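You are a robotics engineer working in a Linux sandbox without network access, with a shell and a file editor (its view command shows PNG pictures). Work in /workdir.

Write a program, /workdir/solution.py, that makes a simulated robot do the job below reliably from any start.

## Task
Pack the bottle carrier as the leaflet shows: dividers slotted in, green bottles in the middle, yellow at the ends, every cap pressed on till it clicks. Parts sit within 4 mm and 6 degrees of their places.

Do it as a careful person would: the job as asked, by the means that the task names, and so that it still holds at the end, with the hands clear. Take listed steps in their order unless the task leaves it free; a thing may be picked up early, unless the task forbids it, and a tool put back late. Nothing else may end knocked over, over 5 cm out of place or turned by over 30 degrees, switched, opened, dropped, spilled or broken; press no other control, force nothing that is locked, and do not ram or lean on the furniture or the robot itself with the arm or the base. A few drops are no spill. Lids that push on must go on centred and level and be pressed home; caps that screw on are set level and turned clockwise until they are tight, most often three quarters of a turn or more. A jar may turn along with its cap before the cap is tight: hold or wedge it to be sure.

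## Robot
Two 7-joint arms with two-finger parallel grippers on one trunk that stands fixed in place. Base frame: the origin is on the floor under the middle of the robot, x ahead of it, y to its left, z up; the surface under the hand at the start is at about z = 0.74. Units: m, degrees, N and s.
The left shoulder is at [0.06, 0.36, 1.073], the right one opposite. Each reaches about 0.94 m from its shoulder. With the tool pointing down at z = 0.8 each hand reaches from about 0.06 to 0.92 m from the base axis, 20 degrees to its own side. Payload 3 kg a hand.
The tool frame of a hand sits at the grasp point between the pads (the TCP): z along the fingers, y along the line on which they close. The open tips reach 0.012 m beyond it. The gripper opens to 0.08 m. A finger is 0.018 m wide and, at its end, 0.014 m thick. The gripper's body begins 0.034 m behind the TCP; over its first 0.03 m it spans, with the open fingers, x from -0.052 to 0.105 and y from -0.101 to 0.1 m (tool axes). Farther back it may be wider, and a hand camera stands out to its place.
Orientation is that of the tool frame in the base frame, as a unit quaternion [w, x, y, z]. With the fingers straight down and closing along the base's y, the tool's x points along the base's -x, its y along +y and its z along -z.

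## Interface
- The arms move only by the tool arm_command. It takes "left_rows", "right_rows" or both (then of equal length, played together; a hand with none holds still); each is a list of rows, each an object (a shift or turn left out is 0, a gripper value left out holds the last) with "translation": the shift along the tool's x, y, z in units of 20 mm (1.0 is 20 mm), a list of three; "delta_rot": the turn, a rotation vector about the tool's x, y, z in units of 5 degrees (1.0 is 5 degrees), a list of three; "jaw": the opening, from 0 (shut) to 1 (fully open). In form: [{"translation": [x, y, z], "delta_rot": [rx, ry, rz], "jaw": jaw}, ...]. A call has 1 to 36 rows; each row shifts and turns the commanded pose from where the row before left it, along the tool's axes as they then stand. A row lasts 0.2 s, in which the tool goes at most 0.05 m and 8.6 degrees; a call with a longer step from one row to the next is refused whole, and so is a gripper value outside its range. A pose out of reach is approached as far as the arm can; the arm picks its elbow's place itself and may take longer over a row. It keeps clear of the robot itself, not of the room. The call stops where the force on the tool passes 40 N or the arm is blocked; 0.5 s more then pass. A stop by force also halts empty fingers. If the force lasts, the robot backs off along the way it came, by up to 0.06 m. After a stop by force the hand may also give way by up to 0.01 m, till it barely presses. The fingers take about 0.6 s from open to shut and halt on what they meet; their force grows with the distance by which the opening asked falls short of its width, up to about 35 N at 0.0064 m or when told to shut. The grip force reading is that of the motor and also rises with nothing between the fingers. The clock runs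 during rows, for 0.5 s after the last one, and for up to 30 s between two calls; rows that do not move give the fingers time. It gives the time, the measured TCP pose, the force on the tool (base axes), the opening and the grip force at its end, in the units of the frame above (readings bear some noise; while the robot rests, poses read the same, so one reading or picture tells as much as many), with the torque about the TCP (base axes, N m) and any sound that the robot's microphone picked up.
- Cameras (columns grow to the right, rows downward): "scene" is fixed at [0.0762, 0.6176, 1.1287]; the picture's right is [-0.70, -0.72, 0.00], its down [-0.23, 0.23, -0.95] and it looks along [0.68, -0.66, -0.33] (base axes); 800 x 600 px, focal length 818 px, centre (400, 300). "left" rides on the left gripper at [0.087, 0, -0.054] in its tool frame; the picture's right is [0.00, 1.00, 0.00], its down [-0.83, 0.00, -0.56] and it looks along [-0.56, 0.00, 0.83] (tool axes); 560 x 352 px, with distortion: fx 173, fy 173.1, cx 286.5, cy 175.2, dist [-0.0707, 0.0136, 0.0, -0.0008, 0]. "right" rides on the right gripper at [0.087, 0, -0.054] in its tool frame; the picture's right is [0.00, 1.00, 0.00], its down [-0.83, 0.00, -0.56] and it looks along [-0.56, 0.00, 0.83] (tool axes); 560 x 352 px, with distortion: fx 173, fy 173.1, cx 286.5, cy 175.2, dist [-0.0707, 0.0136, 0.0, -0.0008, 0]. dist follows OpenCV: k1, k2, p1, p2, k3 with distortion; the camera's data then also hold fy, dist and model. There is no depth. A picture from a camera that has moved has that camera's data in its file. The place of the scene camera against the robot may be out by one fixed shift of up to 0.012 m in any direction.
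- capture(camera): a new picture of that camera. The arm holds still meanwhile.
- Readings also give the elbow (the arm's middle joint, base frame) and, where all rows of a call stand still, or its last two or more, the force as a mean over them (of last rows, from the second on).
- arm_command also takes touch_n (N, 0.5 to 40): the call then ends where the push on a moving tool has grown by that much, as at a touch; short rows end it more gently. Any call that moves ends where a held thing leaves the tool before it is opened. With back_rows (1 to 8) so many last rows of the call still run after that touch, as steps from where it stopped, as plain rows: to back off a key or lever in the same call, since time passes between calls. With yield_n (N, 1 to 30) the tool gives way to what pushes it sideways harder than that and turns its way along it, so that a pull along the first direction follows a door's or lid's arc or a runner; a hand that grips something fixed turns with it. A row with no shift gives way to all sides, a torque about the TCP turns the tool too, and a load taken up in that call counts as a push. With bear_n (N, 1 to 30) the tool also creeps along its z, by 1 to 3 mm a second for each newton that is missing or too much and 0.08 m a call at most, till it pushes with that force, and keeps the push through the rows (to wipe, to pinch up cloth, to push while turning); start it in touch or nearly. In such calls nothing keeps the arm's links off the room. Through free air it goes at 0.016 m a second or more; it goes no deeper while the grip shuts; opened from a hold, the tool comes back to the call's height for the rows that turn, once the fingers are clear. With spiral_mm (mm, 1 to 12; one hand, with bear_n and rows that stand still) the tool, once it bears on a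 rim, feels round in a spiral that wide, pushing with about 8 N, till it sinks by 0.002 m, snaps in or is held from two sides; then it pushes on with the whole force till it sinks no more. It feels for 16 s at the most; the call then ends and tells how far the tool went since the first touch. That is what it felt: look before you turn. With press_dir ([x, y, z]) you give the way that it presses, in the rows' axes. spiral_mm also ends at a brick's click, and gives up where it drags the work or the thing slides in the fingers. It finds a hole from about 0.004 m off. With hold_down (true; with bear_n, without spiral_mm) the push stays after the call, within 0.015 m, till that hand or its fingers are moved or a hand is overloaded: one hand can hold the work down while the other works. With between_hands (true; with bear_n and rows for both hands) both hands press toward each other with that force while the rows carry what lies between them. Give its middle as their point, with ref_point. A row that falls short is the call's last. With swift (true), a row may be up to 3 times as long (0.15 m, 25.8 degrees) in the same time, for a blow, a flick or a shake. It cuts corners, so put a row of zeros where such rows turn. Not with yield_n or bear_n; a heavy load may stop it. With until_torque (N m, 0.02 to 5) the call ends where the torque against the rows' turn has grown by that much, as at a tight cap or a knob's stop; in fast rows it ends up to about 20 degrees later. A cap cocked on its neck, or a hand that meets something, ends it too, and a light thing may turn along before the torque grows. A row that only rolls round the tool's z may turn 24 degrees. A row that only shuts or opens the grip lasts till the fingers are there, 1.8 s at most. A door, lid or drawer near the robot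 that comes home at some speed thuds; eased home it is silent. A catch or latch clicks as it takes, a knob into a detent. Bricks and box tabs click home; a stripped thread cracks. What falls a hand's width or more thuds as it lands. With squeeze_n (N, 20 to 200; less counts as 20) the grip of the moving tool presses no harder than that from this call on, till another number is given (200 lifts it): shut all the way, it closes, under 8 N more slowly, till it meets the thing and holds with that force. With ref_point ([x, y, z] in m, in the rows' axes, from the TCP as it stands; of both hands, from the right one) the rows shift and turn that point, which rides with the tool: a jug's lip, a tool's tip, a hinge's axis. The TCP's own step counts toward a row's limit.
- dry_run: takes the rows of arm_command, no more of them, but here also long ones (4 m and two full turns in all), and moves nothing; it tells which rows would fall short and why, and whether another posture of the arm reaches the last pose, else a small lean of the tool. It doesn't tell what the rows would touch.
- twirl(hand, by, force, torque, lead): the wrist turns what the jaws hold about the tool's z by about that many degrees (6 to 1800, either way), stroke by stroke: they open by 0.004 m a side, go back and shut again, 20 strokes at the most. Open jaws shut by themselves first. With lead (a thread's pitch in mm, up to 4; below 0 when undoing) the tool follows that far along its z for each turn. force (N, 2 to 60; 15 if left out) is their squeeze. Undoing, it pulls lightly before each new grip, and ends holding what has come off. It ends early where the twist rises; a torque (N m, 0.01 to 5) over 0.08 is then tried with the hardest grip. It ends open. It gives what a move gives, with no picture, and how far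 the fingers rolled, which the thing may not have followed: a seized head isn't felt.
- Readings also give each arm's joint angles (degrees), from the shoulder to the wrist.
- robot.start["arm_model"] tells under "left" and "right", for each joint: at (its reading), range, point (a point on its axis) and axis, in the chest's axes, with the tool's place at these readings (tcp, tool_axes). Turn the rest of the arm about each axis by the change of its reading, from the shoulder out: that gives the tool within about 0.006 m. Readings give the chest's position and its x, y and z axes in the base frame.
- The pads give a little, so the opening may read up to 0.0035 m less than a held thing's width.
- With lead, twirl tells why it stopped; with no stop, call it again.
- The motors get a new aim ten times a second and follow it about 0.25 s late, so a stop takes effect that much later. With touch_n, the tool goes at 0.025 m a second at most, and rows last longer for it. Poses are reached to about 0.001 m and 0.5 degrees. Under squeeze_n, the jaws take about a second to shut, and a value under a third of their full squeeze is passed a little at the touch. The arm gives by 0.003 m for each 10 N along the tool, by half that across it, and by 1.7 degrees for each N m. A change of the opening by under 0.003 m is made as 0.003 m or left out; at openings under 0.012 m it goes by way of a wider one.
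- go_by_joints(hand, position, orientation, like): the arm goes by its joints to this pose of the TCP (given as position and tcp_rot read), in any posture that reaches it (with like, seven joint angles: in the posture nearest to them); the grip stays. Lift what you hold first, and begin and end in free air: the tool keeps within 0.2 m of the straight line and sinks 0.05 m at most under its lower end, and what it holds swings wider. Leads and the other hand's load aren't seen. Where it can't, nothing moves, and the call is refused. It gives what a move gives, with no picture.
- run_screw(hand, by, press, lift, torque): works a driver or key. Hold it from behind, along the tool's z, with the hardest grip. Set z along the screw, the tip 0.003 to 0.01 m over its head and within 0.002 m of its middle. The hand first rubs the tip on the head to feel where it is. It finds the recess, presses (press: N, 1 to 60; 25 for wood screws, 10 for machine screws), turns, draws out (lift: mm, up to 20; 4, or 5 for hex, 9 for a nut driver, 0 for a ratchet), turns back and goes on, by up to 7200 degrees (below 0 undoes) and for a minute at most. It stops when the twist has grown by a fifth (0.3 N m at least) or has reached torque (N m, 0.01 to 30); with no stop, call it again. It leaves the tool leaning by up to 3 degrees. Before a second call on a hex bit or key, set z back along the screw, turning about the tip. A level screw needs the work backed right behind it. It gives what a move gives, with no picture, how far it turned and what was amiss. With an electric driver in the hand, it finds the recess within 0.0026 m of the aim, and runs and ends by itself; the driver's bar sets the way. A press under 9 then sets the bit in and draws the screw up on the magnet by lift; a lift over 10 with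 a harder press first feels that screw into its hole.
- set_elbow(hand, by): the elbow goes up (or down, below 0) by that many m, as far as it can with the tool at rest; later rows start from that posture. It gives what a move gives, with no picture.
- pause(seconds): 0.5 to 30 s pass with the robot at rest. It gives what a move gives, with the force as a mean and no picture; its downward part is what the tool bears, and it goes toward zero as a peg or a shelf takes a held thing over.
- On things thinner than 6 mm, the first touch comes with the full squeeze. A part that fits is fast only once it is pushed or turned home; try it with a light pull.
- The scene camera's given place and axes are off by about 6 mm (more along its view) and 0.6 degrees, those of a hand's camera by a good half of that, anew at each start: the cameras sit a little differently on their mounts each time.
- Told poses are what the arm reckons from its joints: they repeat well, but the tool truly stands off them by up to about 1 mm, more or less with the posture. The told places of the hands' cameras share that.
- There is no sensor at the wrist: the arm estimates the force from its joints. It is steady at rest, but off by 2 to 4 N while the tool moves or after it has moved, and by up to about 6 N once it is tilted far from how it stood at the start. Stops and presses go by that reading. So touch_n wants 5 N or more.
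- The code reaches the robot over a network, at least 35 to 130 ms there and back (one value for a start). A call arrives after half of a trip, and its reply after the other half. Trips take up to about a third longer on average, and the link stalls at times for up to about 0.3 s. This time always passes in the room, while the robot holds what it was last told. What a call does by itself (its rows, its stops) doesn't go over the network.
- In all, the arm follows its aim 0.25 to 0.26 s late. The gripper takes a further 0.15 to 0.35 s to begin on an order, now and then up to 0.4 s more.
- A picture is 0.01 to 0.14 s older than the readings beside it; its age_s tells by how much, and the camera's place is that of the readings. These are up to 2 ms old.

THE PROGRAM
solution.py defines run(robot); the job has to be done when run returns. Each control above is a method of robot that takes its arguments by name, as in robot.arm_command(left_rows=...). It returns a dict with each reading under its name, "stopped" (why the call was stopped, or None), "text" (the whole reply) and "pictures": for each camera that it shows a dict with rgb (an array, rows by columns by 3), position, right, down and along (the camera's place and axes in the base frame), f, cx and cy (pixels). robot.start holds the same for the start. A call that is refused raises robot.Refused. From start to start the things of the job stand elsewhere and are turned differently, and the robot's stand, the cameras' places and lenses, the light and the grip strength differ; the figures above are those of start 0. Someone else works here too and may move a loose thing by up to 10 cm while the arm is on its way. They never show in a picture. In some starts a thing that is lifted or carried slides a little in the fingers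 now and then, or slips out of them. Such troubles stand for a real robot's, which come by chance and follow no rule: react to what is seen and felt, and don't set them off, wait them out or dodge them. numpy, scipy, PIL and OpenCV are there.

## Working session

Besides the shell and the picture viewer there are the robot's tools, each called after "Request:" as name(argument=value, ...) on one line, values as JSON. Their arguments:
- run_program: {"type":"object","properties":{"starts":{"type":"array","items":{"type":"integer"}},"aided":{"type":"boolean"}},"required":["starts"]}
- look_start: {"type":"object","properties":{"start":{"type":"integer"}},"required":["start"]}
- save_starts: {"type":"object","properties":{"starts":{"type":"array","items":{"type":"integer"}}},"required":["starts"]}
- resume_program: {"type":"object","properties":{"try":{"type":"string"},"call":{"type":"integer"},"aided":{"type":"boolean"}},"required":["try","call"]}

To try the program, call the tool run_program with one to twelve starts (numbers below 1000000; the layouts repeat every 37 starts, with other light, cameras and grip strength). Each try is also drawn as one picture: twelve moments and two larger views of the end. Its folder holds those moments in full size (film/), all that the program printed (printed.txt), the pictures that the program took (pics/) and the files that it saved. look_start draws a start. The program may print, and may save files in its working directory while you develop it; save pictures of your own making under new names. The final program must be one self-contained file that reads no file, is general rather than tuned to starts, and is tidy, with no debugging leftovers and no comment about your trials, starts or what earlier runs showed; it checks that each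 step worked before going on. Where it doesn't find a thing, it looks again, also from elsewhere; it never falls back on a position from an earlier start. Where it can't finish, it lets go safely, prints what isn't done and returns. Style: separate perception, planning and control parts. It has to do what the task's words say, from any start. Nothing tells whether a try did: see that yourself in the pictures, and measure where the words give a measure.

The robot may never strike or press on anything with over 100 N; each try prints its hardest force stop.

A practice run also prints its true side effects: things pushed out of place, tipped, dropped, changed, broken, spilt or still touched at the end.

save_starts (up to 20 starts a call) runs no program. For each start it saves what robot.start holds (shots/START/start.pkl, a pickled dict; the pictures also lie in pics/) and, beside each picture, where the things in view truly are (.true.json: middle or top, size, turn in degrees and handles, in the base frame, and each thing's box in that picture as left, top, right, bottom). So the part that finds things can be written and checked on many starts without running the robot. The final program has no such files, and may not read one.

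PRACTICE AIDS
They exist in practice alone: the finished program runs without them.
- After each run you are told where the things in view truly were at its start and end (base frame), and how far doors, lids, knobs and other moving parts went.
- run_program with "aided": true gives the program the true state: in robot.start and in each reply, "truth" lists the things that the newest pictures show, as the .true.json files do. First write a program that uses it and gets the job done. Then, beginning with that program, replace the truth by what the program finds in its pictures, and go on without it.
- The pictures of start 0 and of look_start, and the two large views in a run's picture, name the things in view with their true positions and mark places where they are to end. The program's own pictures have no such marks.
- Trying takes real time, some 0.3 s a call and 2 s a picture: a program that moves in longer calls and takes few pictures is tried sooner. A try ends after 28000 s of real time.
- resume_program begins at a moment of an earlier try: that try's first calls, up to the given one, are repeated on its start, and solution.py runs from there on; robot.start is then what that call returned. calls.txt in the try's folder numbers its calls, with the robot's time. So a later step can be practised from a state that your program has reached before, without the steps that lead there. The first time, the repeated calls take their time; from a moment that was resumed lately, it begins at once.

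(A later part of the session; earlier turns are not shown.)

```bash
cd /workdir && cat src/30_planning.py
```

```text
# ======================================================================================
# Planning
# ======================================================================================

SHOULDER_AT = np.array([0.06, 0.36, 1.073])
ARM_LENGTH, WRIST_OFFSET, TOOL_LENGTH = 0.713, 0.088, 0.207
CLEAR_HEIGHT = 0.905           # above everything that stands on the table
MARGIN, LEAST_MARGIN = 0.005, 0.002      # room round the hand: as planned, and what will do once it holds the thing
GRIP_HEIGHT = {"cap": 0.016, "carrier": 0.055, **dict.fromkeys(DIVIDERS, 0.050), **dict.fromkeys(BOTTLES, 0.137)}
GRIP_LEANS = {0: 0.0, -8: 0.27, 10: 0.33, 20: 0.67, 30: 1.0, -20: 1.0}      # each with its cost
TIPPING_LEANS = {"cap": (45, -23), **dict.fromkeys(BOTTLES, (45,))}
TIPPING_ANGLE = {"cap": 70, **dict.fromkeys(BOTTLES, 90)}      # a cap falls the rest of the way
COST_OF_MOVING = {"cap": 1.0, **dict.fromkeys(BOTTLES, 2.0)}
HOME_RADIUS = 0.038

# One way to put a hand somewhere; blockers are the loose things that have to be moved first.
Option = namedtuple("Option", "cost side tool blockers")
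NO_OPTION = Option(np.inf, 0, None, frozenset())


def cheapest(options):
    return min(options, key=lambda option: option.cost, default=NO_OPTION)


def wrist_centre(side, at):
    """The yaw of a downward tool at which the last joint is in the middle of its range."""
    return np.degrees(np.arctan2(at[1] - side * SHOULDER_AT[1], at[0] - SHOULDER_AT[0])) - 45 * side


def toward_shoulder(side, point):
    return SHOULDER_AT * [1, side, 1] - point


def wrist_at(side, tool):
    """Where the wrist's joints meet: behind the tool, and set off toward the shoulder."""
    forward = tool.axes[:, 2]
    behind = tool.at - TOOL_LENGTH * forward
    back = toward_shoulder(side, behind)
    return behind + WRIST_OFFSET * unit(back - (back @ forward) * forward)


def strain(side, *tools):
    """How awkward the worst of these poses is for an arm (side 1 is left); infinite if it is out of reach."""
    worst = 0.0
    for tool in tools:
        spare = ARM_LENGTH - np.linalg.norm(toward_shoulder(side, wrist_at(side, tool)))
        twist = abs(wrap(tool.yaw - wrist_centre(side, tool.at)))
        across = -side * tool.at[1]
        if not 0.006 < spare < 0.5 or twist > 150 or across > 0.25:
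            return np.inf
        worst = max(worst, 0.4 * ramp(spare, 0.04, 0.0) + 0.2 * (twist / 150) ** 4 + 0.2 * ramp(across, -0.1, 0.25))
    return worst


def rest_pose(side):
    return Pose.hand((0.42, 0.42 * side, 1.15), 0)


def within_reach(side, tool):
    """The pose, drawn toward the arm's shoulder as far as is needed to reach it with ease."""
    inward = unit(toward_shoulder(side, tool.at) * [1, 1, 0])
    poses = [tool.shifted(*(length * inward)) for length in np.arange(0.0, 0.3, 0.01)]
    return next((pose for pose in poses if strain(side, pose) < 0.5), poses[-1])


def drawn_in(side, tool):
    """The pose, drawn toward the arm's shoulder to where the wrist can turn freely."""
    inward = toward_shoulder(side, tool.at) * [1, 1, 0]
    return tool.shifted(*(unit(inward) * max(np.linalg.norm(inward) - 0.5, 0.0)))


def side_viewpoint(side, divider):
    """Where the free hand sees a held divider nearly face-on, keeping clear of the hand that holds it."""
    own_way, normal = unit(np.array([-1.0, side, 0.0])), divider.pose.axes[:, 0] * [1, 1, 0]
    way = unit(normal * np.sign(normal @ own_way) + 0.6 * own_way)
    return Pose.hand(divider.middle + 0.18 * way + 0.085 * UP, np.degrees(np.arctan2(-way[1], -way[0])), -30)


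def end_viewpoint(cap):
    """Where a hand sees one end of a lying cap."""
    yaw = wrap(cap.pose.yaw, 0, 180)
    return Pose.hand(cap.footing.at - 0.08 * turn(z=yaw)[:, 0], yaw).at_height(CLEAR_HEIGHT + 0.02)


def box_points(x, y, z, spacing=0.012):
    """A lattice through a box, given as the ranges along its axes."""
    ticks = [np.linspace(low, high, int(np.ceil((high - low) / spacing)) + 1) for low, high in (x, y, z)]
    return np.stack(np.meshgrid(*ticks), axis=-1).reshape(-1, 3)


@lru_cache
def hand_points(opening):
    """Points on the fingers and on the underside, back and edges of the gripper's body, in the tool's frame."""
    fingers = [(x, side * (opening / 2 + depth), z) for side in (-1, 1) for x in (-0.009, 0.0, 0.009)
               for z, thickness in ((0.012, 0.014), (0.002, 0.015), (-0.01, 0.018), (-0.022, 0.026))
               for depth in (0.0, thickness / 2, thickness)]
    body = [box_points(x, y, (z, z)) for z in (-0.034, -0.07)
            for x, y in (((-0.052, 0.036), (-0.101, 0.101)), ((0.048, 0.105), (-0.036, 0.036)))]
    return np.concatenate([fingers, *body, box_points((-0.052, -0.052), (-0.101, 0.101), (-0.094, -0.046))])


def wrist_points(side, tool):
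    """Points round the links behind the gripper, which come down low when the tool leans far."""
    wrist = wrist_at(side, tool)
    centres = [*tool.world(np.outer((-0.11, -0.16, -0.21, -0.26), UP)),
               *(wrist + np.outer((0.0, 0.07, 0.14), unit(toward_shoulder(side, wrist))))]
    ball = 0.062 * unit(box_points((-1, 1), (-1, 1), (-1, 1), 0.5))
    return np.concatenate([centre + ball for centre in centres])


def thing_points(thing):
    """Points on the upright faces of a box, or round the foot of a round thing."""
    if thing.kind not in BOXES:
        return thing.pose.world([turn(z=angle)[:, 0] * PROFILES[thing.kind][1][0] for angle in range(0, 360, 30)])
    x, y, _ = BOXES[thing.kind]
    points = box_points((-x, x), (-y, y), (0.01, 0.01))
    return thing.pose.world(points[np.isclose(np.abs(points[:, :2]), (x, y)).any(axis=1)])


def swept(points, shift):
    steps = np.linspace(0, 1, int(np.linalg.norm(shift) / 0.012) + 2)
    return (points + steps[:, None, None] * shift).reshape(-1, 3)


def gaps(points, things):
    """The least distance from the points to each thing that is near them."""
    low, high = points.min(axis=0), points.max(axis=0)
    found = {}
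    for thing in things:
        middle, reach = thing.middle, thing.radius + 0.02
        if (middle > low - reach).all() and (middle < high + reach).all():
            near = points[(np.abs(points - middle) < reach).all(axis=1)]
            if len(near):
                found[thing] = thing.gap(near).min()
    return found


def hindrance(points, things, movable, margin=MARGIN):
    """The things in the way of the points, and a cost: small for a tight fit, infinite if they cannot be moved."""
    near = gaps(points, things)
    blockers = frozenset(thing for thing, gap in near.items() if gap < margin)
    if not blockers <= set(movable):
        return frozenset(), np.inf
    return blockers, 0.4 * ramp(min((gap for gap in near.values() if gap >= margin), default=1.0), 0.016, margin)


def clearing_cost(blockers):
    return sum(COST_OF_MOVING[thing.kind] for thing in blockers)


def carry_height(tool, load=None):
    """Height of the TCP at which the hand and what it holds pass over everything."""
    below = 0.008 - (hand_points(FULL_OPENING) @ tool.axes[2]).min()
    if load:
        held = load.moved_to(tool * load.pose)
        below = max(below, tool.at[2] - held.footing.at[2])
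    return CLEAR_HEIGHT + below


def grip_width(thing, tool):
    """How wide the thing is between the pads."""
    if thing.kind in BOXES:
        return CARRIER_WALL if thing.kind == "carrier" else DIVIDER_THICKNESS
    return round(2 * float(np.interp(thing.pose.local(tool.at)[2], *PROFILES[thing.kind])), 4)


def opening_to_pick(thing, tool):
    """The fingers need more room round a lying thing that they take at a slant."""
    width, slant = grip_width(thing, tool), abs(tool.axes[:, 1] @ thing.pose.axes[:, 2])
    return round(min(width + (0.011 if width <= DIVIDER_THICKNESS else 0.018) + 0.03 * slant, FULL_OPENING), 3)


def opening_to_release(width):
    return max(width + 0.008, 0.014)


def grips(kind, tipped=STANDING, sliding=False):
    """The tool poses that hold a thing of this kind, against its footing, each with a cost."""
    height = BOTTLE_RADIUS if tipped and kind in BOTTLES else GRIP_HEIGHT[kind]
    if kind == "carrier":
        x, y = CARRIER_HALF - CARRIER_WALL / 2
        spots = [(sx * x, sy * CELL_PITCH / 2, 90) for sx, sy in product((-1, 1), repeat=2)]
        spots += [(sx * CELL_PITCH / 2, sy * y, 0) for sx, sy in product((-1, 1), repeat=2)]
        return [(0.2 * (yaw == 0), Pose.hand((x, y, height), yaw + flip)) for x, y, yaw in spots for flip in (0, 180)]
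    if kind in DIVIDERS:
        offsets = (0.0, 0.02, 0.035) if kind == "long" or sliding else (0.018, 0.032)
        return [(6 * abs(y) + abs(lean) / 20, Pose.hand((0, y, height), yaw, lean))
                for lean in (0, 12, -12, 24) for y in np.union1d(offsets, np.negative(offsets)) for yaw in (90, -90)]
    if sliding:        # a packed bottle, round which there is room on the diagonals
        return [(0.0, Pose.hand((0, 0, height), yaw)) for yaw in range(45, 360, 90)]
    if tipped == LYING:
        offsets = (0.0, 0.02, -0.04) if kind in BOTTLES else (0.0,)
        return [(5 * abs(x) + abs(slant) / 50 + lean / 30, Pose.hand((x, 0, height), yaw + slant, lean))
                for x, slant, yaw, lean in product(offsets, (0, 20, -20, 35, -35), (0, 180), (0, 15, 30))]
    return [(cost, Pose.hand((0, 0, height), yaw, lean))
            for lean, cost in GRIP_LEANS.items() for yaw in range(0, 360, 15)]


def pick_options(thing, obstacles, movable, shift=None):
    """The ways to grip a thing and then lift it or, with a shift, slide it over the table."""
    for cost, grip in grips(thing.kind, thing.tipped, shift is not None):
        tool = thing.footing * grip
        if shift is None:
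            later = tool.at_height(carry_height(tool, thing.moved_to(tool.inverse() * thing.pose)))
        else:
            later = tool.shifted(*shift)
        strains = {side: strain(side, tool, later) for side in (1, -1)}
        if min(strains.values()) < np.inf:
            points = tool.world(hand_points(opening_to_pick(thing, tool)))
            blockers, tight = hindrance(points if shift is None else swept(points, shift), obstacles, movable)
            cost += tight + clearing_cost(blockers)
            yield from (Option(cost + extra, side, tool, blockers) for side, extra in strains.items()
                        if cost + extra < np.inf)


def put_options(side, load, place, obstacles, movable=(), margin=MARGIN):
    """The tool poses that bring a held thing to a place, turned about the vertical in any way that will do."""
    hand = hand_points(opening_to_release(grip_width(load, Pose(np.zeros(3)))))
    middle = Pose(load.moved_to(place).middle)
    for yaw in range(0, 360, 180 if load.kind in DIVIDERS else 15):
        tool = middle * Pose.flat(0, 0, yaw, 0) * middle.inverse() * place * load.pose.inverse()
        cost = strain(side, tool, tool.at_height(carry_height(tool, load)))
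        if cost < np.inf:
            blockers, tight = hindrance(tool.world(hand), obstacles, movable, margin)
            if tight < np.inf:
                yield Option(cost + tight + clearing_cost(blockers), side, tool, blockers)


def put_option(side, load, place, obstacles, movable=(), margin=MARGIN):
    return cheapest(put_options(side, load, place, obstacles, movable, margin))


def as_gripped(tool, thing):
    """How a thing lies in the tool's frame once the jaws have centred it and turned it to the pads."""
    spin = wrap(tool.yaw + 90 * (thing.kind in DIVIDERS) - thing.pose.yaw, 0, 180)
    axes = turn(z=spin) @ thing.pose.axes
    pose = tool.inverse() * Pose(thing.middle - axes @ UP * thing.height / 2, axes)
    return thing.moved_to(Pose(pose.at * [1, 0, 1], pose.axes))


def tool_for(place, load, like):
    """The tool pose that brings a held thing to a place, turned as much like another as its shape allows."""
    spin = (like * load.pose).yaw - place.yaw
    return place * Pose.flat(0, 0, 180 * round(spin / 180) if load.kind in DIVIDERS else spin, 0) * load.pose.inverse()


def seat_obstacles(scene, seat):
    """What the hand must miss at a seat; the fingers may enter the carrier and pass the part's own bottle."""
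    place = scene.seated(seat).pose
    packed = [thing for thing in scene.packed if thing.kind not in DIVIDERS and distance(thing.pose, place) > 0.01]
    return [*scene.loose, *packed]


def failures_like(scene, pick):
    return sum(failed.side == pick.side and distance(failed.tool, pick.tool) < 0.015
               and np.linalg.norm(turn_between(failed.tool.axes, pick.tool.axes)) < 25 for failed in scene.failed_picks)


def ranked_picks(scene, things):
    """All ways to pick up one of the things, as (pick, thing), best first; those like a failed one cost more."""
    picks = [(pick._replace(cost=pick.cost + 0.5 * failures_like(scene, pick)), thing) for thing in things
             for pick in pick_options(thing, scene.things(thing, scene.rack), scene.loose)]
    return sorted(picks, key=lambda pair: pair[0].cost)


def plan_transfer(scene, things, seats):
    """Choose a thing, a grip and a seat that the same arm can serve; gives (pick, thing, seat) or None."""
    best, best_cost = None, np.inf
    for pick, thing in ranked_picks(scene, things)[:60]:
        if pick.cost >= best_cost or best and pick.cost > best[0].cost + 0.15 and best_cost < pick.cost + 0.9:
            break
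        load = as_gripped(pick.tool, thing)
        for seat in sorted(seats, key=lambda seat: -pick.side * scene.seated(seat).pose.at[1]):
            put = put_option(pick.side, load, scene.seated(seat).pose, seat_obstacles(scene, seat), scene.loose)
            if put.cost < np.inf:
                if pick.cost + put.cost < best_cost:
                    best = pick._replace(blockers=(pick.blockers | put.blockers) - {thing}), thing, seat
                    best_cost = pick.cost + put.cost
                break
    return best


def plan_clearing(scene, things):
    """Which of these things, or of those in their way, to move first; gives (pick, thing) or None."""
    for _ in range(4):
        best = next(iter(ranked_picks(scene, things)), None)
        if best is None or not best[0].blockers:
            return best
        things = best[0].blockers
    return None


def plan_parking(scene, side, tool, load, reserved):
    """A free spot for a held thing, well away from the reserved things; for a fallen one, with room to stand it up."""
    home, held = scene.carrier.moved_to(scene.homes["carrier"]), load.moved_to(tool * load.pose)
    spots = home.pose.at + box_points((-0.29, 0.01), (-0.36, 0.36), (0.01, 0.01), 0.02)
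    reach = held.radius if held.tipped else BOTTLE_RADIUS
    room = np.min([*(thing.gap(spots) - 0.11 for thing in (home, scene.carrier, scene.rack, *reserved)),
                   *(thing.gap(spots) - reach - 0.038 for thing in scene.loose)], axis=0)
    costs = np.linalg.norm(spots[:, :2] - tool.xy, axis=1) + 20 * np.maximum(-room, 0)
    best = NO_OPTION
    for spot in spots[np.argsort(costs)[:450:3] if held.tipped else np.argsort(costs)[:150]]:
        place = Pose.flat(*spot[:2]) * rest_frame(load.kind, held.tipped)
        puts = [put for put in put_options(side, load, place, scene.things()) if put.cost < 0.6]
        if held.tipped:
            puts = [put._replace(cost=min(plan_tipping(scene, load.moved_to(put.tool * load.pose)).cost, 99))
                    for put in (puts if held.tipped == LYING else puts[:1])]
        best = cheapest([best, *puts])
        if best.cost < 0.6:
            break
    return best


# ---- Standing up what has fallen over --------------------------------------------------------

def tipping_path(thing, tool, steps):
    """Tool poses that tip a gripped thing up over its rim, which stays on the table; the tool leans the other way."""
    axis = -np.sign(tool.axes[2, 0]) * tool.axes[:, 1]
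    lever = thing.height / 2 if thing.tipped == LYING else thing.half_width
    rim = Pose(thing.footing.at + lever * np.cross(axis, UP))
    return [Pose(rim.at + 0.0015 * UP, turn(*(angle * axis))) * rim.inverse() * tool
            for angle in np.linspace(0, TIPPING_ANGLE[thing.kind], steps + 1)]


def tipping_grips(thing):
    """Far leaning tool poses that hold a fallen thing near the end that is to come up."""
    lying = thing.tipped == LYING
    at = (lying * (GRIP_HEIGHT[thing.kind] - thing.height / 2), 0, max(thing.half_width, 0.0185))
    return [thing.footing * Pose.hand(at, yaw, lean) for lean in TIPPING_LEANS[thing.kind]
            for yaw in ([180 * (lean < 0)] if lying else range(0, 360, 30))]


def plan_tipping(scene, thing):
    """The best grip with which a fallen thing can be tipped up where it lies, the wrist keeping to its own side."""
    options = []
    for tool, side in product(tipping_grips(thing), (1, -1)):
        path = tipping_path(thing, tool, 4)
        cost = strain(side, *path, *(pose.at_height(carry_height(pose)) for pose in path[::4]))
        if cost == np.inf or any(side * wrist_at(side, pose)[1] < 0 for pose in path):
            continue
        wrist = np.concatenate([wrist_points(side, pose) for pose in path])
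        if wrist[:, 2].min() > TABLE + 0.025:
            hand = [pose.world(hand_points(opening_to_pick(thing, tool))) for pose in path]
            upright = thing_points(thing.moved_to(path[-1] * tool.inverse() * thing.pose))
            blockers, tight = hindrance(np.concatenate([wrist, upright, *hand]), scene.things(thing), scene.loose)
            pick = Option(cost + tight + clearing_cost(blockers), side, tool, blockers)
            options.append(pick._replace(cost=pick.cost + 2 * failures_like(scene, pick)))
    return cheapest(options)


# ---- Sliding the rack and the carrier ------------------------------------------------------

# The handle is what the hand grips: the carrier itself, a bottle in it, or a divider in the rack.
Slide = namedtuple("Slide", "cost shift handle pick blockers")
NO_SLIDE = Slide(np.inf, None, None, None, frozenset())


def slide_option(bodies, handles, shift, obstacles, movable):
    if not shift.any():
        return Slide(0.0, shift, None, None, frozenset())
    blockers, tight = hindrance(swept(np.concatenate([thing_points(body) for body in bodies]), shift),
                                obstacles, movable)
    if tight == np.inf:
        return NO_SLIDE
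    options = [Slide(0.2 + tight + pick.cost + clearing_cost(blockers - pick.blockers), shift, handle, pick,
                     blockers | pick.blockers)
               for handle in handles for pick in pick_options(handle, obstacles, movable, shift)]
    return min(options, key=lambda slide: slide.cost, default=NO_SLIDE)


def choose_slide(shifts, outlook, slide_by):
    """The best slide. outlook(shift) gives the cost and the blockers of the work that follows it."""
    best = NO_SLIDE
    for (cost, blockers), shift in sorted(((outlook(shift), shift) for shift in shifts),
                                          key=lambda pair: pair[0][0] + clearing_cost(pair[0][1])):
        if cost + clearing_cost(blockers) >= best.cost:
            break
        slide = slide_by(shift)
        total = cost + slide.cost + clearing_cost(blockers - slide.blockers)
        if total < best.cost:
            best = slide._replace(cost=total, blockers=slide.blockers | blockers)
    return best


def shift_grid(x, y, spacing):
    """Shifts on a grid through zero that covers both ranges."""
    ticks = [spacing * np.arange(np.floor(low / spacing), np.ceil(high / spacing) + 1) for low, high in (x, y)]
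    return [np.array([dx, dy, 0.0]) for dx, dy in product(*ticks)]


def rack_shifts(rack, low, high):
    """The rack follows a divider only across that divider's face, as its slots are open at the ends."""
    return [shift[0] * rack.pose.axes[:, 0] for shift in shift_grid((low, high), (0, 0), 0.01)]


def summed(options):
    """Cost and blockers of several options together; a blocker has to be moved only once."""
    cost = sum(option.cost - clearing_cost(option.blockers) for option in options) / max(len(options), 1)
    return cost, frozenset().union(*(option.blockers for option in options))


def plan_rack_pull(scene):
    """Where to slide the rack so that each of its dividers can be taken; the carrier will make way."""
    def outlook(shift):
        cost, blockers = summed([cheapest(pick_options(divider.moved_to(divider.pose.shifted(*shift)),
                                                       scene.loose, scene.loose)) for divider in scene.racked])
        return 2 * cost + 6 * np.linalg.norm(shift), blockers

    shorts = [divider for divider in scene.racked if divider.kind == "short"]
    return choose_slide(rack_shifts(scene.rack, -0.2, 0.0), outlook, lambda shift: slide_option(
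        [scene.rack, *scene.racked], shorts, shift, scene.loose, scene.loose))


def plan_rack_return(scene):
    """Where to slide the rack so that it is near its home and its last divider can still be taken."""
    def outlook(shift):
        away = distance(scene.rack.pose.shifted(*shift), scene.homes["rack"])
        cost, blockers = summed([cheapest(pick_options(divider.moved_to(divider.pose.shifted(*shift)),
                                                       scene.loose, scene.loose)) for divider in scene.racked])
        return cost + 3 * away + (20 + 100 * away) * (away > HOME_RADIUS), blockers

    return choose_slide(rack_shifts(scene.rack, 0.0, 0.2), outlook, lambda shift: slide_option(
        [scene.rack, *scene.racked], scene.racked, shift, [scene.carrier, *scene.loose], scene.loose))


def slide_carrier_by(scene, loose, shift):
    """Once bottles stand in the carrier, it is drawn by the neck of the one that turns it least."""
    def lever(bottle):
        return abs(np.cross(bottle.pose.at - scene.carrier.pose.at, shift)[2])

    handle = min(scene.bare_bottles, key=lever, default=scene.carrier)
    return slide_option([scene.carrier], [handle], shift, [scene.rack, *scene.racked, *loose], loose)


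def plan_work_spot(scene, rack_shift):
    """Where to slide the carrier so that the rack has room and the dividers can be put in."""
    rack_path = swept(np.concatenate([thing_points(thing) for thing in (scene.rack, *scene.racked)]), rack_shift)

    def outlook(shift):
        carrier = scene.carrier.moved_to(scene.carrier.pose.shifted(*shift))
        if carrier.gap(rack_path).min() < (0.012 if rack_shift.any() else 0.0):
            return np.inf, frozenset()
        side = 1 if carrier.pose.at[1] > 0 else -1
        loads = {kind: Thing(kind, min(grips(kind), key=lambda grip: grip[0])[1].inverse()) for kind in DIVIDERS}
        cost, blockers = summed([put_option(side, loads[seat.kind], carrier.pose * seat.place, scene.loose, scene.loose)
                                 for seat in scene.open_seats(*DIVIDERS)])
        return cost + 3 * np.linalg.norm(shift), blockers

    shifts = shift_grid((-0.22, 0.0), (-0.08, 0.08), 0.02)
    return choose_slide(shifts, outlook, partial(slide_carrier_by, scene, scene.loose))


def picks_beside(scene, carrier, thing):
    """The ways to pick a thing up once this carrier is packed."""
    bottles = [Thing(seat.kind, carrier.pose * seat.place) for seat in scene.seats if seat.kind in BOTTLES]
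    return pick_options(thing, [carrier, *bottles], ())


def hemmed_in(scene, carrier, thing):
    """Whether a low thing will be hard to pick up once this carrier is packed."""
    gap = carrier.gap(thing.middle)
    return gap < 0.05 or (gap < 0.057 + thing.radius
                          and not any(pick.cost < 1 for pick in picks_beside(scene, carrier, thing)))


def plan_packing_spot(scene):
    """Where to slide the carrier for the bottles and caps: near its home, in reach, and clear of what lies low.

    Things that it would hem in are moved first; those that cannot be gripped now have to be freed by the slide.
    """
    home = scene.homes["carrier"]
    low = [thing for thing in scene.loose if thing.kind == "cap" or thing.tipped]
    stuck = {thing for thing in low if not any(pick_options(thing, scene.things(thing, scene.rack), scene.loose))}

    def outlook(shift):
        carrier = scene.carrier.moved_to(scene.carrier.pose.shifted(*shift))
        away = distance(carrier.pose, home)
        cells = [Pose.hand(carrier.pose.world([0.026, y, 0]), 0).at_height(1.04)
                 for y in (-0.078, -0.026, 0.026, 0.078)]
        reach = [strain(side, cell) for side, half in ((-1, cells[:2]), (1, cells[2:])) for cell in half]
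        hemmed = frozenset(thing for thing in low if hemmed_in(scene, carrier, thing))
        effort = sum(2 * cheapest(picks_beside(scene, carrier, thing)).cost for thing in hemmed & stuck)
        return min(max(reach), 3.0) + effort + (4 + 10 * away) * (away > HOME_RADIUS), hemmed - stuck

    back = (home.at - scene.carrier.pose.at) * [1, 1, 0]
    shifts = [np.zeros(3), *(back + extra for extra in shift_grid((-0.072, 0.018), (-0.036, 0.036), 0.018))]
    if stuck:
        shifts += shift_grid((-0.04, 0.04), (0, 0), 0.008) + shift_grid((0, 0), (-0.04, 0.04), 0.008)
    return choose_slide(shifts, outlook,
                        partial(slide_carrier_by, scene, [thing for thing in scene.loose if thing not in stuck]))
```

Request:
run_program(starts=[32,33,34,35,36])

```text
start 32: the program ran to its end; ended at 911 s after 468 calls; force stops 0; side effects: none; picture: runs/046_start32/film.png
truly, at the start (base frame, m): long divider middle [0.852, 0.038, 0.773], turned -84.0 degrees; short divider middle [0.751, 0.027, 0.773], turned -84.0 degrees; short divider middle [0.785, 0.03, 0.773], turned -84.0 degrees; short divider middle [0.819, 0.034, 0.773], turned -84.0 degrees; refill bottle middle [0.628, 0.217, 0.809], turned -83.0 degrees; refill bottle middle [0.802, 0.194, 0.809], turned -27.0 degrees; refill bottle middle [0.704, 0.188, 0.809], turned -20.0 degrees; refill bottle middle [0.662, 0.327, 0.809], turned 28.0 degrees; refill bottle middle [0.657, -0.17, 0.809], turned 74.0 degrees; refill bottle middle [0.764, -0.139, 0.809], turned -29.0 degrees; refill bottle middle [0.68, -0.257, 0.809], turned -159.0 degrees; refill bottle middle [0.85, -0.275, 0.809], turned -147.0 degrees; bottle cap middle [0.412, 0.061, 0.751],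 turned -145.0 degrees; bottle cap middle [0.555, 0.112, 0.751], turned 3.0 degrees; bottle cap middle [0.529, 0.285, 0.751], turned -63.0 degrees; bottle cap middle [0.54, 0.403, 0.751], turned -3.0 degrees
truly, at the end (base frame, m): long divider middle [0.661, -0.019, 0.772], turned -90.0 degrees; short divider middle [0.661, -0.07, 0.772], turned 0.0 degrees; short divider middle [0.66, 0.034, 0.772], turned 0.0 degrees; short divider middle [0.661, -0.018, 0.772], turned 0.0 degrees; refill bottle middle [0.686, 0.008, 0.813], turned -83.0 degrees; refill bottle middle [0.687, 0.06, 0.813], turned -11.0 degrees; refill bottle middle [0.635, 0.061, 0.813], turned -20.0 degrees; refill bottle middle [0.634, 0.008, 0.813], turned 28.0 degrees; refill bottle middle [0.635, -0.096, 0.813], turned 74.0 degrees; refill bottle middle [0.636, -0.045, 0.813], turned 2.0 degrees; refill bottle middle [0.686, -0.045, 0.813], turned -174.0 degrees; refill bottle middle [0.686, -0.097, 0.813], turned -118.0 degrees; bottle cap middle [0.686, 0.008, 0.877], turned -99.0 degrees; bottle cap middle [0.634, 0.008, 0.877], turned -11.0 degrees; bottle cap middle [0.635, 0.061, 0.877], turned -48.0 degrees; bottle cap middle [0.687, 0.06, 0.877], turned -2.0 degrees
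The carrier is packed.

start 33: the program ran to its end; ended at 2274 s after 1020 calls; force stops 0; side effects: none; picture: runs/046_start33/film.png
truly, at the start (base frame, m): long divider middle [0.838, -0.03, 0.773], turned -83.0 degrees; short divider middle [0.737, -0.043, 0.773], turned -83.0 degrees; short divider middle [0.77, -0.038, 0.773], turned -83.0 degrees; short divider middle [0.804, -0.034, 0.773], turned -83.0 degrees; refill bottle middle [0.664, 0.16, 0.809], turned -101.0 degrees; refill bottle middle [0.843, 0.121, 0.809], turned -52.0 degrees; refill bottle middle [0.653, 0.271, 0.809], turned -17.0 degrees; refill bottle middle [0.741, 0.097, 0.809], turned 83.0 degrees; refill bottle middle [0.676, -0.241, 0.809], turned 107.0 degrees; refill bottle middle [0.808, -0.177, 0.809], turned 179.0 degrees; refill bottle middle [0.687, -0.363, 0.809], turned -170.0 degrees; refill bottle middle [0.842, -0.321, 0.809], turned -120.0 degrees; bottle cap middle [0.482, -0.004, 0.751], turned 71.0 degrees; bottle cap middle [0.507, 0.157, 0.751], turned 5.0 degrees; bottle cap middle [0.586, 0.125, 0.751], turned 121.0 degrees; bottle cap middle [0.586, 0.256, 0.751], turned 168.0 degrees
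truly, at the end (base frame, m): long divider middle [0.642, -0.05, 0.772], turned -90.0 degrees; short divider middle [0.642, -0.102, 0.772], turned 180.0 degrees; short divider middle [0.643, 0.002, 0.772], turned -180.0 degrees; short divider middle [0.643, -0.05, 0.772], turned 180.0 degrees; refill bottle middle [0.669, -0.022, 0.813], turned -131.0 degrees; refill bottle middle [0.618, 0.026, 0.813], turned -7.0 degrees; refill bottle middle [0.669, 0.028, 0.813], turned -46.0 degrees; refill bottle middle [0.617, -0.023, 0.813], turned 98.0 degrees; refill bottle middle [0.669, -0.128, 0.813], turned 106.0 degrees; refill bottle middle [0.617, -0.075, 0.813], turned -150.0 degrees; refill bottle middle [0.668, -0.076, 0.813], turned -160.0 degrees; refill bottle middle [0.616, -0.127, 0.813], turned -75.0 degrees; bottle cap middle [0.669, -0.128, 0.877], turned 101.0 degrees; bottle cap middle [0.617, -0.023, 0.877], turned 36.0 degrees; bottle cap middle [0.669, 0.028, 0.877], turned 166.0 degrees; bottle cap middle [0.618, 0.026, 0.877], turned -177.0 degrees
Looking again: the green bottle slipped out of the right hand.
Looking again: not found: cap.
Looking again: not found: cap.
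Looking again: not found: cap.
Looking again: not found: cap.
Looking again: not found: cap.
Looking again: not found: cap.
Looking again: not found: cap.
Looking again: not found: cap.
Looking again: not found: cap.
Looking again: not found: cap.
Looking again: not found: cap.
Looking again: not found: cap.
Looking again: not found: cap.
Looking again: not found: cap.
Looking again: not found: cap.
Looking again: not found: cap.
Not done: 3 x cap.

start 34: the program ran to its end; ended at 1054 s after 510 calls; force stops 0; side effects: none; picture: runs/046_start34/film.png
truly, at the start (base frame, m): long divider middle [0.858, 0.019, 0.773], turned -87.0 degrees; short divider middle [0.756, 0.014, 0.773], turned -87.0 degrees; short divider middle [0.79, 0.016, 0.773], turned -87.0 degrees; short divider middle [0.824, 0.018, 0.773], turned -87.0 degrees; refill bottle middle [0.789, 0.117, 0.809], turned -100.0 degrees; refill bottle middle [0.749, 0.196, 0.809], turned -4.0 degrees; refill bottle middle [0.674, 0.221, 0.809], turned -8.0 degrees; refill bottle middle [0.831, 0.293, 0.809], turned 72.0 degrees; refill bottle middle [0.634, -0.178, 0.809], turned 92.0 degrees; refill bottle middle [0.852, -0.157, 0.809], turned 143.0 degrees; refill bottle middle [0.658, -0.325, 0.809], turned -136.0 degrees; refill bottle middle [0.735, -0.295, 0.809], turned -106.0 degrees; bottle cap middle [0.506, 0.095, 0.751], turned -163.0 degrees; bottle cap middle [0.574, 0.18, 0.751], turned 118.0 degrees; bottle cap middle [0.603, 0.262, 0.751], turned -5.0 degrees; bottle cap middle [0.478, 0.363, 0.751], turned -105.0 degrees
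truly, at the end (base frame, m): long divider middle [0.641, 0.0, 0.772], turned -90.0 degrees; short divider middle [0.642, -0.052, 0.772], turned -180.0 degrees; short divider middle [0.641, 0.052, 0.772], turned 0.0 degrees; short divider middle [0.642, 0.001, 0.772], turned 0.0 degrees; refill bottle middle [0.668, 0.027, 0.813], turned -174.0 degrees; refill bottle middle [0.666, 0.078, 0.813], turned -19.0 degrees; refill bottle middle [0.616, 0.078, 0.813], turned 6.0 degrees; refill bottle middle [0.615, 0.027, 0.813], turned 28.0 degrees; refill bottle middle [0.668, -0.078, 0.813], turned 122.0 degrees; refill bottle middle [0.669, -0.025, 0.813], turned -82.0 degrees; refill bottle middle [0.616, -0.026, 0.813], turned -120.0 degrees; refill bottle middle [0.615, -0.077, 0.813], turned -106.0 degrees; bottle cap middle [0.615, 0.027, 0.877], turned 167.0 degrees; bottle cap middle [0.616, 0.078, 0.877], turned 43.0 degrees; bottle cap middle [0.668, 0.027, 0.877], turned 11.0 degrees; bottle cap middle [0.666, 0.078, 0.877], turned -106.0 degrees
The carrier is packed.

start 35: the program ran to its end; ended at 1074 s after 534 calls; force stops 0; side effects: none; picture: runs/046_start35/film.png
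truly, at the start (base frame, m): long divider middle [0.844, -0.048, 0.773], turned -101.0 degrees; short divider middle [0.744, -0.028, 0.773], turned -101.0 degrees; short divider middle [0.778, -0.035, 0.773], turned -101.0 degrees; short divider middle [0.811, -0.041, 0.773], turned -101.0 degrees; refill bottle middle [0.808, 0.099, 0.809], turned -98.0 degrees; refill bottle middle [0.633, 0.193, 0.809], turned -44.0 degrees; refill bottle middle [0.66, 0.323, 0.809], turned -15.0 degrees; refill bottle middle [0.8, 0.322, 0.809], turned 87.0 degrees; refill bottle middle [0.597, -0.172, 0.809], turned -74.0 degrees; refill bottle middle [0.69, -0.186, 0.809], turned 133.0 degrees; refill bottle middle [0.78, -0.174, 0.809], turned 176.0 degrees; refill bottle middle [0.834, -0.301, 0.809], turned -143.0 degrees; bottle cap middle [0.501, 0.026, 0.751], turned 105.0 degrees; bottle cap middle [0.422, 0.158, 0.751], turned -35.0 degrees; bottle cap middle [0.451, 0.22, 0.751], turned 6.0 degrees; bottle cap middle [0.575, 0.382, 0.751], turned 65.0 degrees
truly, at the end (base frame, m): long divider middle [0.625, 0.001, 0.772], turned -90.0 degrees; short divider middle [0.625, -0.051, 0.772], turned -180.0 degrees; short divider middle [0.626, 0.053, 0.772], turned 0.0 degrees; short divider middle [0.626, 0.001, 0.772], turned 0.0 degrees; refill bottle middle [0.652, 0.027, 0.813], turned -128.0 degrees; refill bottle middle [0.599, 0.079, 0.813], turned -59.0 degrees; refill bottle middle [0.653, 0.079, 0.813], turned -15.0 degrees; refill bottle middle [0.6, 0.026, 0.813], turned 41.0 degrees; refill bottle middle [0.651, -0.078, 0.813], turned -60.0 degrees; refill bottle middle [0.6, -0.026, 0.813], turned 163.0 degrees; refill bottle middle [0.651,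 -0.026, 0.813], turned 161.0 degrees; refill bottle middle [0.598, -0.077, 0.813], turned -93.0 degrees; bottle cap middle [0.6, 0.026, 0.877], turned 60.0 degrees; bottle cap middle [0.653, 0.079, 0.877], turned -5.0 degrees; bottle cap middle [0.652, 0.027, 0.877], turned 21.0 degrees; bottle cap middle [0.599, 0.079, 0.877], turned -25.0 degrees
Looking again: the yellow bottle slipped out of the left hand.
The carrier is packed.

start 36: the program ran to its end; ended at 936 s after 503 calls; force stops 1, the hardest at 40 N; side effects: none; picture: runs/046_start36/film.png
truly, at the start (base frame, m): long divider middle [0.844, 0.002, 0.773], turned -81.0 degrees; short divider middle [0.743, -0.014, 0.773], turned -81.0 degrees; short divider middle [0.777, -0.009, 0.773], turned -81.0 degrees; short divider middle [0.81, -0.003, 0.773], turned -81.0 degrees; refill bottle middle [0.746, 0.11, 0.809], turned -84.0 degrees; refill bottle middle [0.678, 0.202, 0.809], turned -17.0 degrees; refill bottle middle [0.791, 0.211, 0.809], turned 11.0 degrees; refill bottle middle [0.67, 0.318, 0.809], turned 68.0 degrees; refill bottle middle [0.646, -0.179, 0.809], turned 108.0 degrees; refill bottle middle [0.768, -0.124, 0.809], turned 130.0 degrees; refill bottle middle [0.656, -0.292, 0.809], turned -140.0 degrees; refill bottle middle [0.762, -0.216, 0.809], turned -103.0 degrees; bottle cap middle [0.471, 0.059, 0.751], turned 25.0 degrees; bottle cap middle [0.541, 0.148, 0.751], turned 59.0 degrees; bottle cap middle [0.612, 0.208, 0.751], turned 39.0 degrees; bottle cap middle [0.595, 0.378, 0.751], turned 56.0 degrees
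truly, at the end (base frame, m): long divider middle [0.624, -0.019, 0.772], turned -90.0 degrees; short divider middle [0.625, -0.07, 0.772], turned 0.0 degrees; short divider middle [0.624, 0.033, 0.772], turned 0.0 degrees; short divider middle [0.625, -0.018, 0.772], turned 0.0 degrees; refill bottle middle [0.599, 0.008, 0.813], turned -68.0 degrees; refill bottle middle [0.65, 0.059, 0.813], turned -14.0 degrees; refill bottle middle [0.598, 0.058, 0.813], turned 26.0 degrees; refill bottle middle [0.65, 0.007, 0.813], turned 24.0 degrees; refill bottle middle [0.6, -0.098, 0.813], turned 138.0 degrees; refill bottle middle [0.65, -0.045, 0.813], turned 116.0 degrees; refill bottle middle [0.598, -0.045, 0.813], turned -110.0 degrees; refill bottle middle [0.65, -0.097, 0.813], turned -118.0 degrees; bottle cap middle [0.65, 0.007, 0.877], turned 9.0 degrees; bottle cap middle [0.599, 0.008, 0.877], turned 90.0 degrees; bottle cap middle [0.65, 0.059, 0.877], turned 55.0 degrees; bottle cap middle [0.598, 0.058, 0.877], turned 56.0 degrees
Looking again: the yellow bottle slipped out of the left hand.
The carrier is packed.
```

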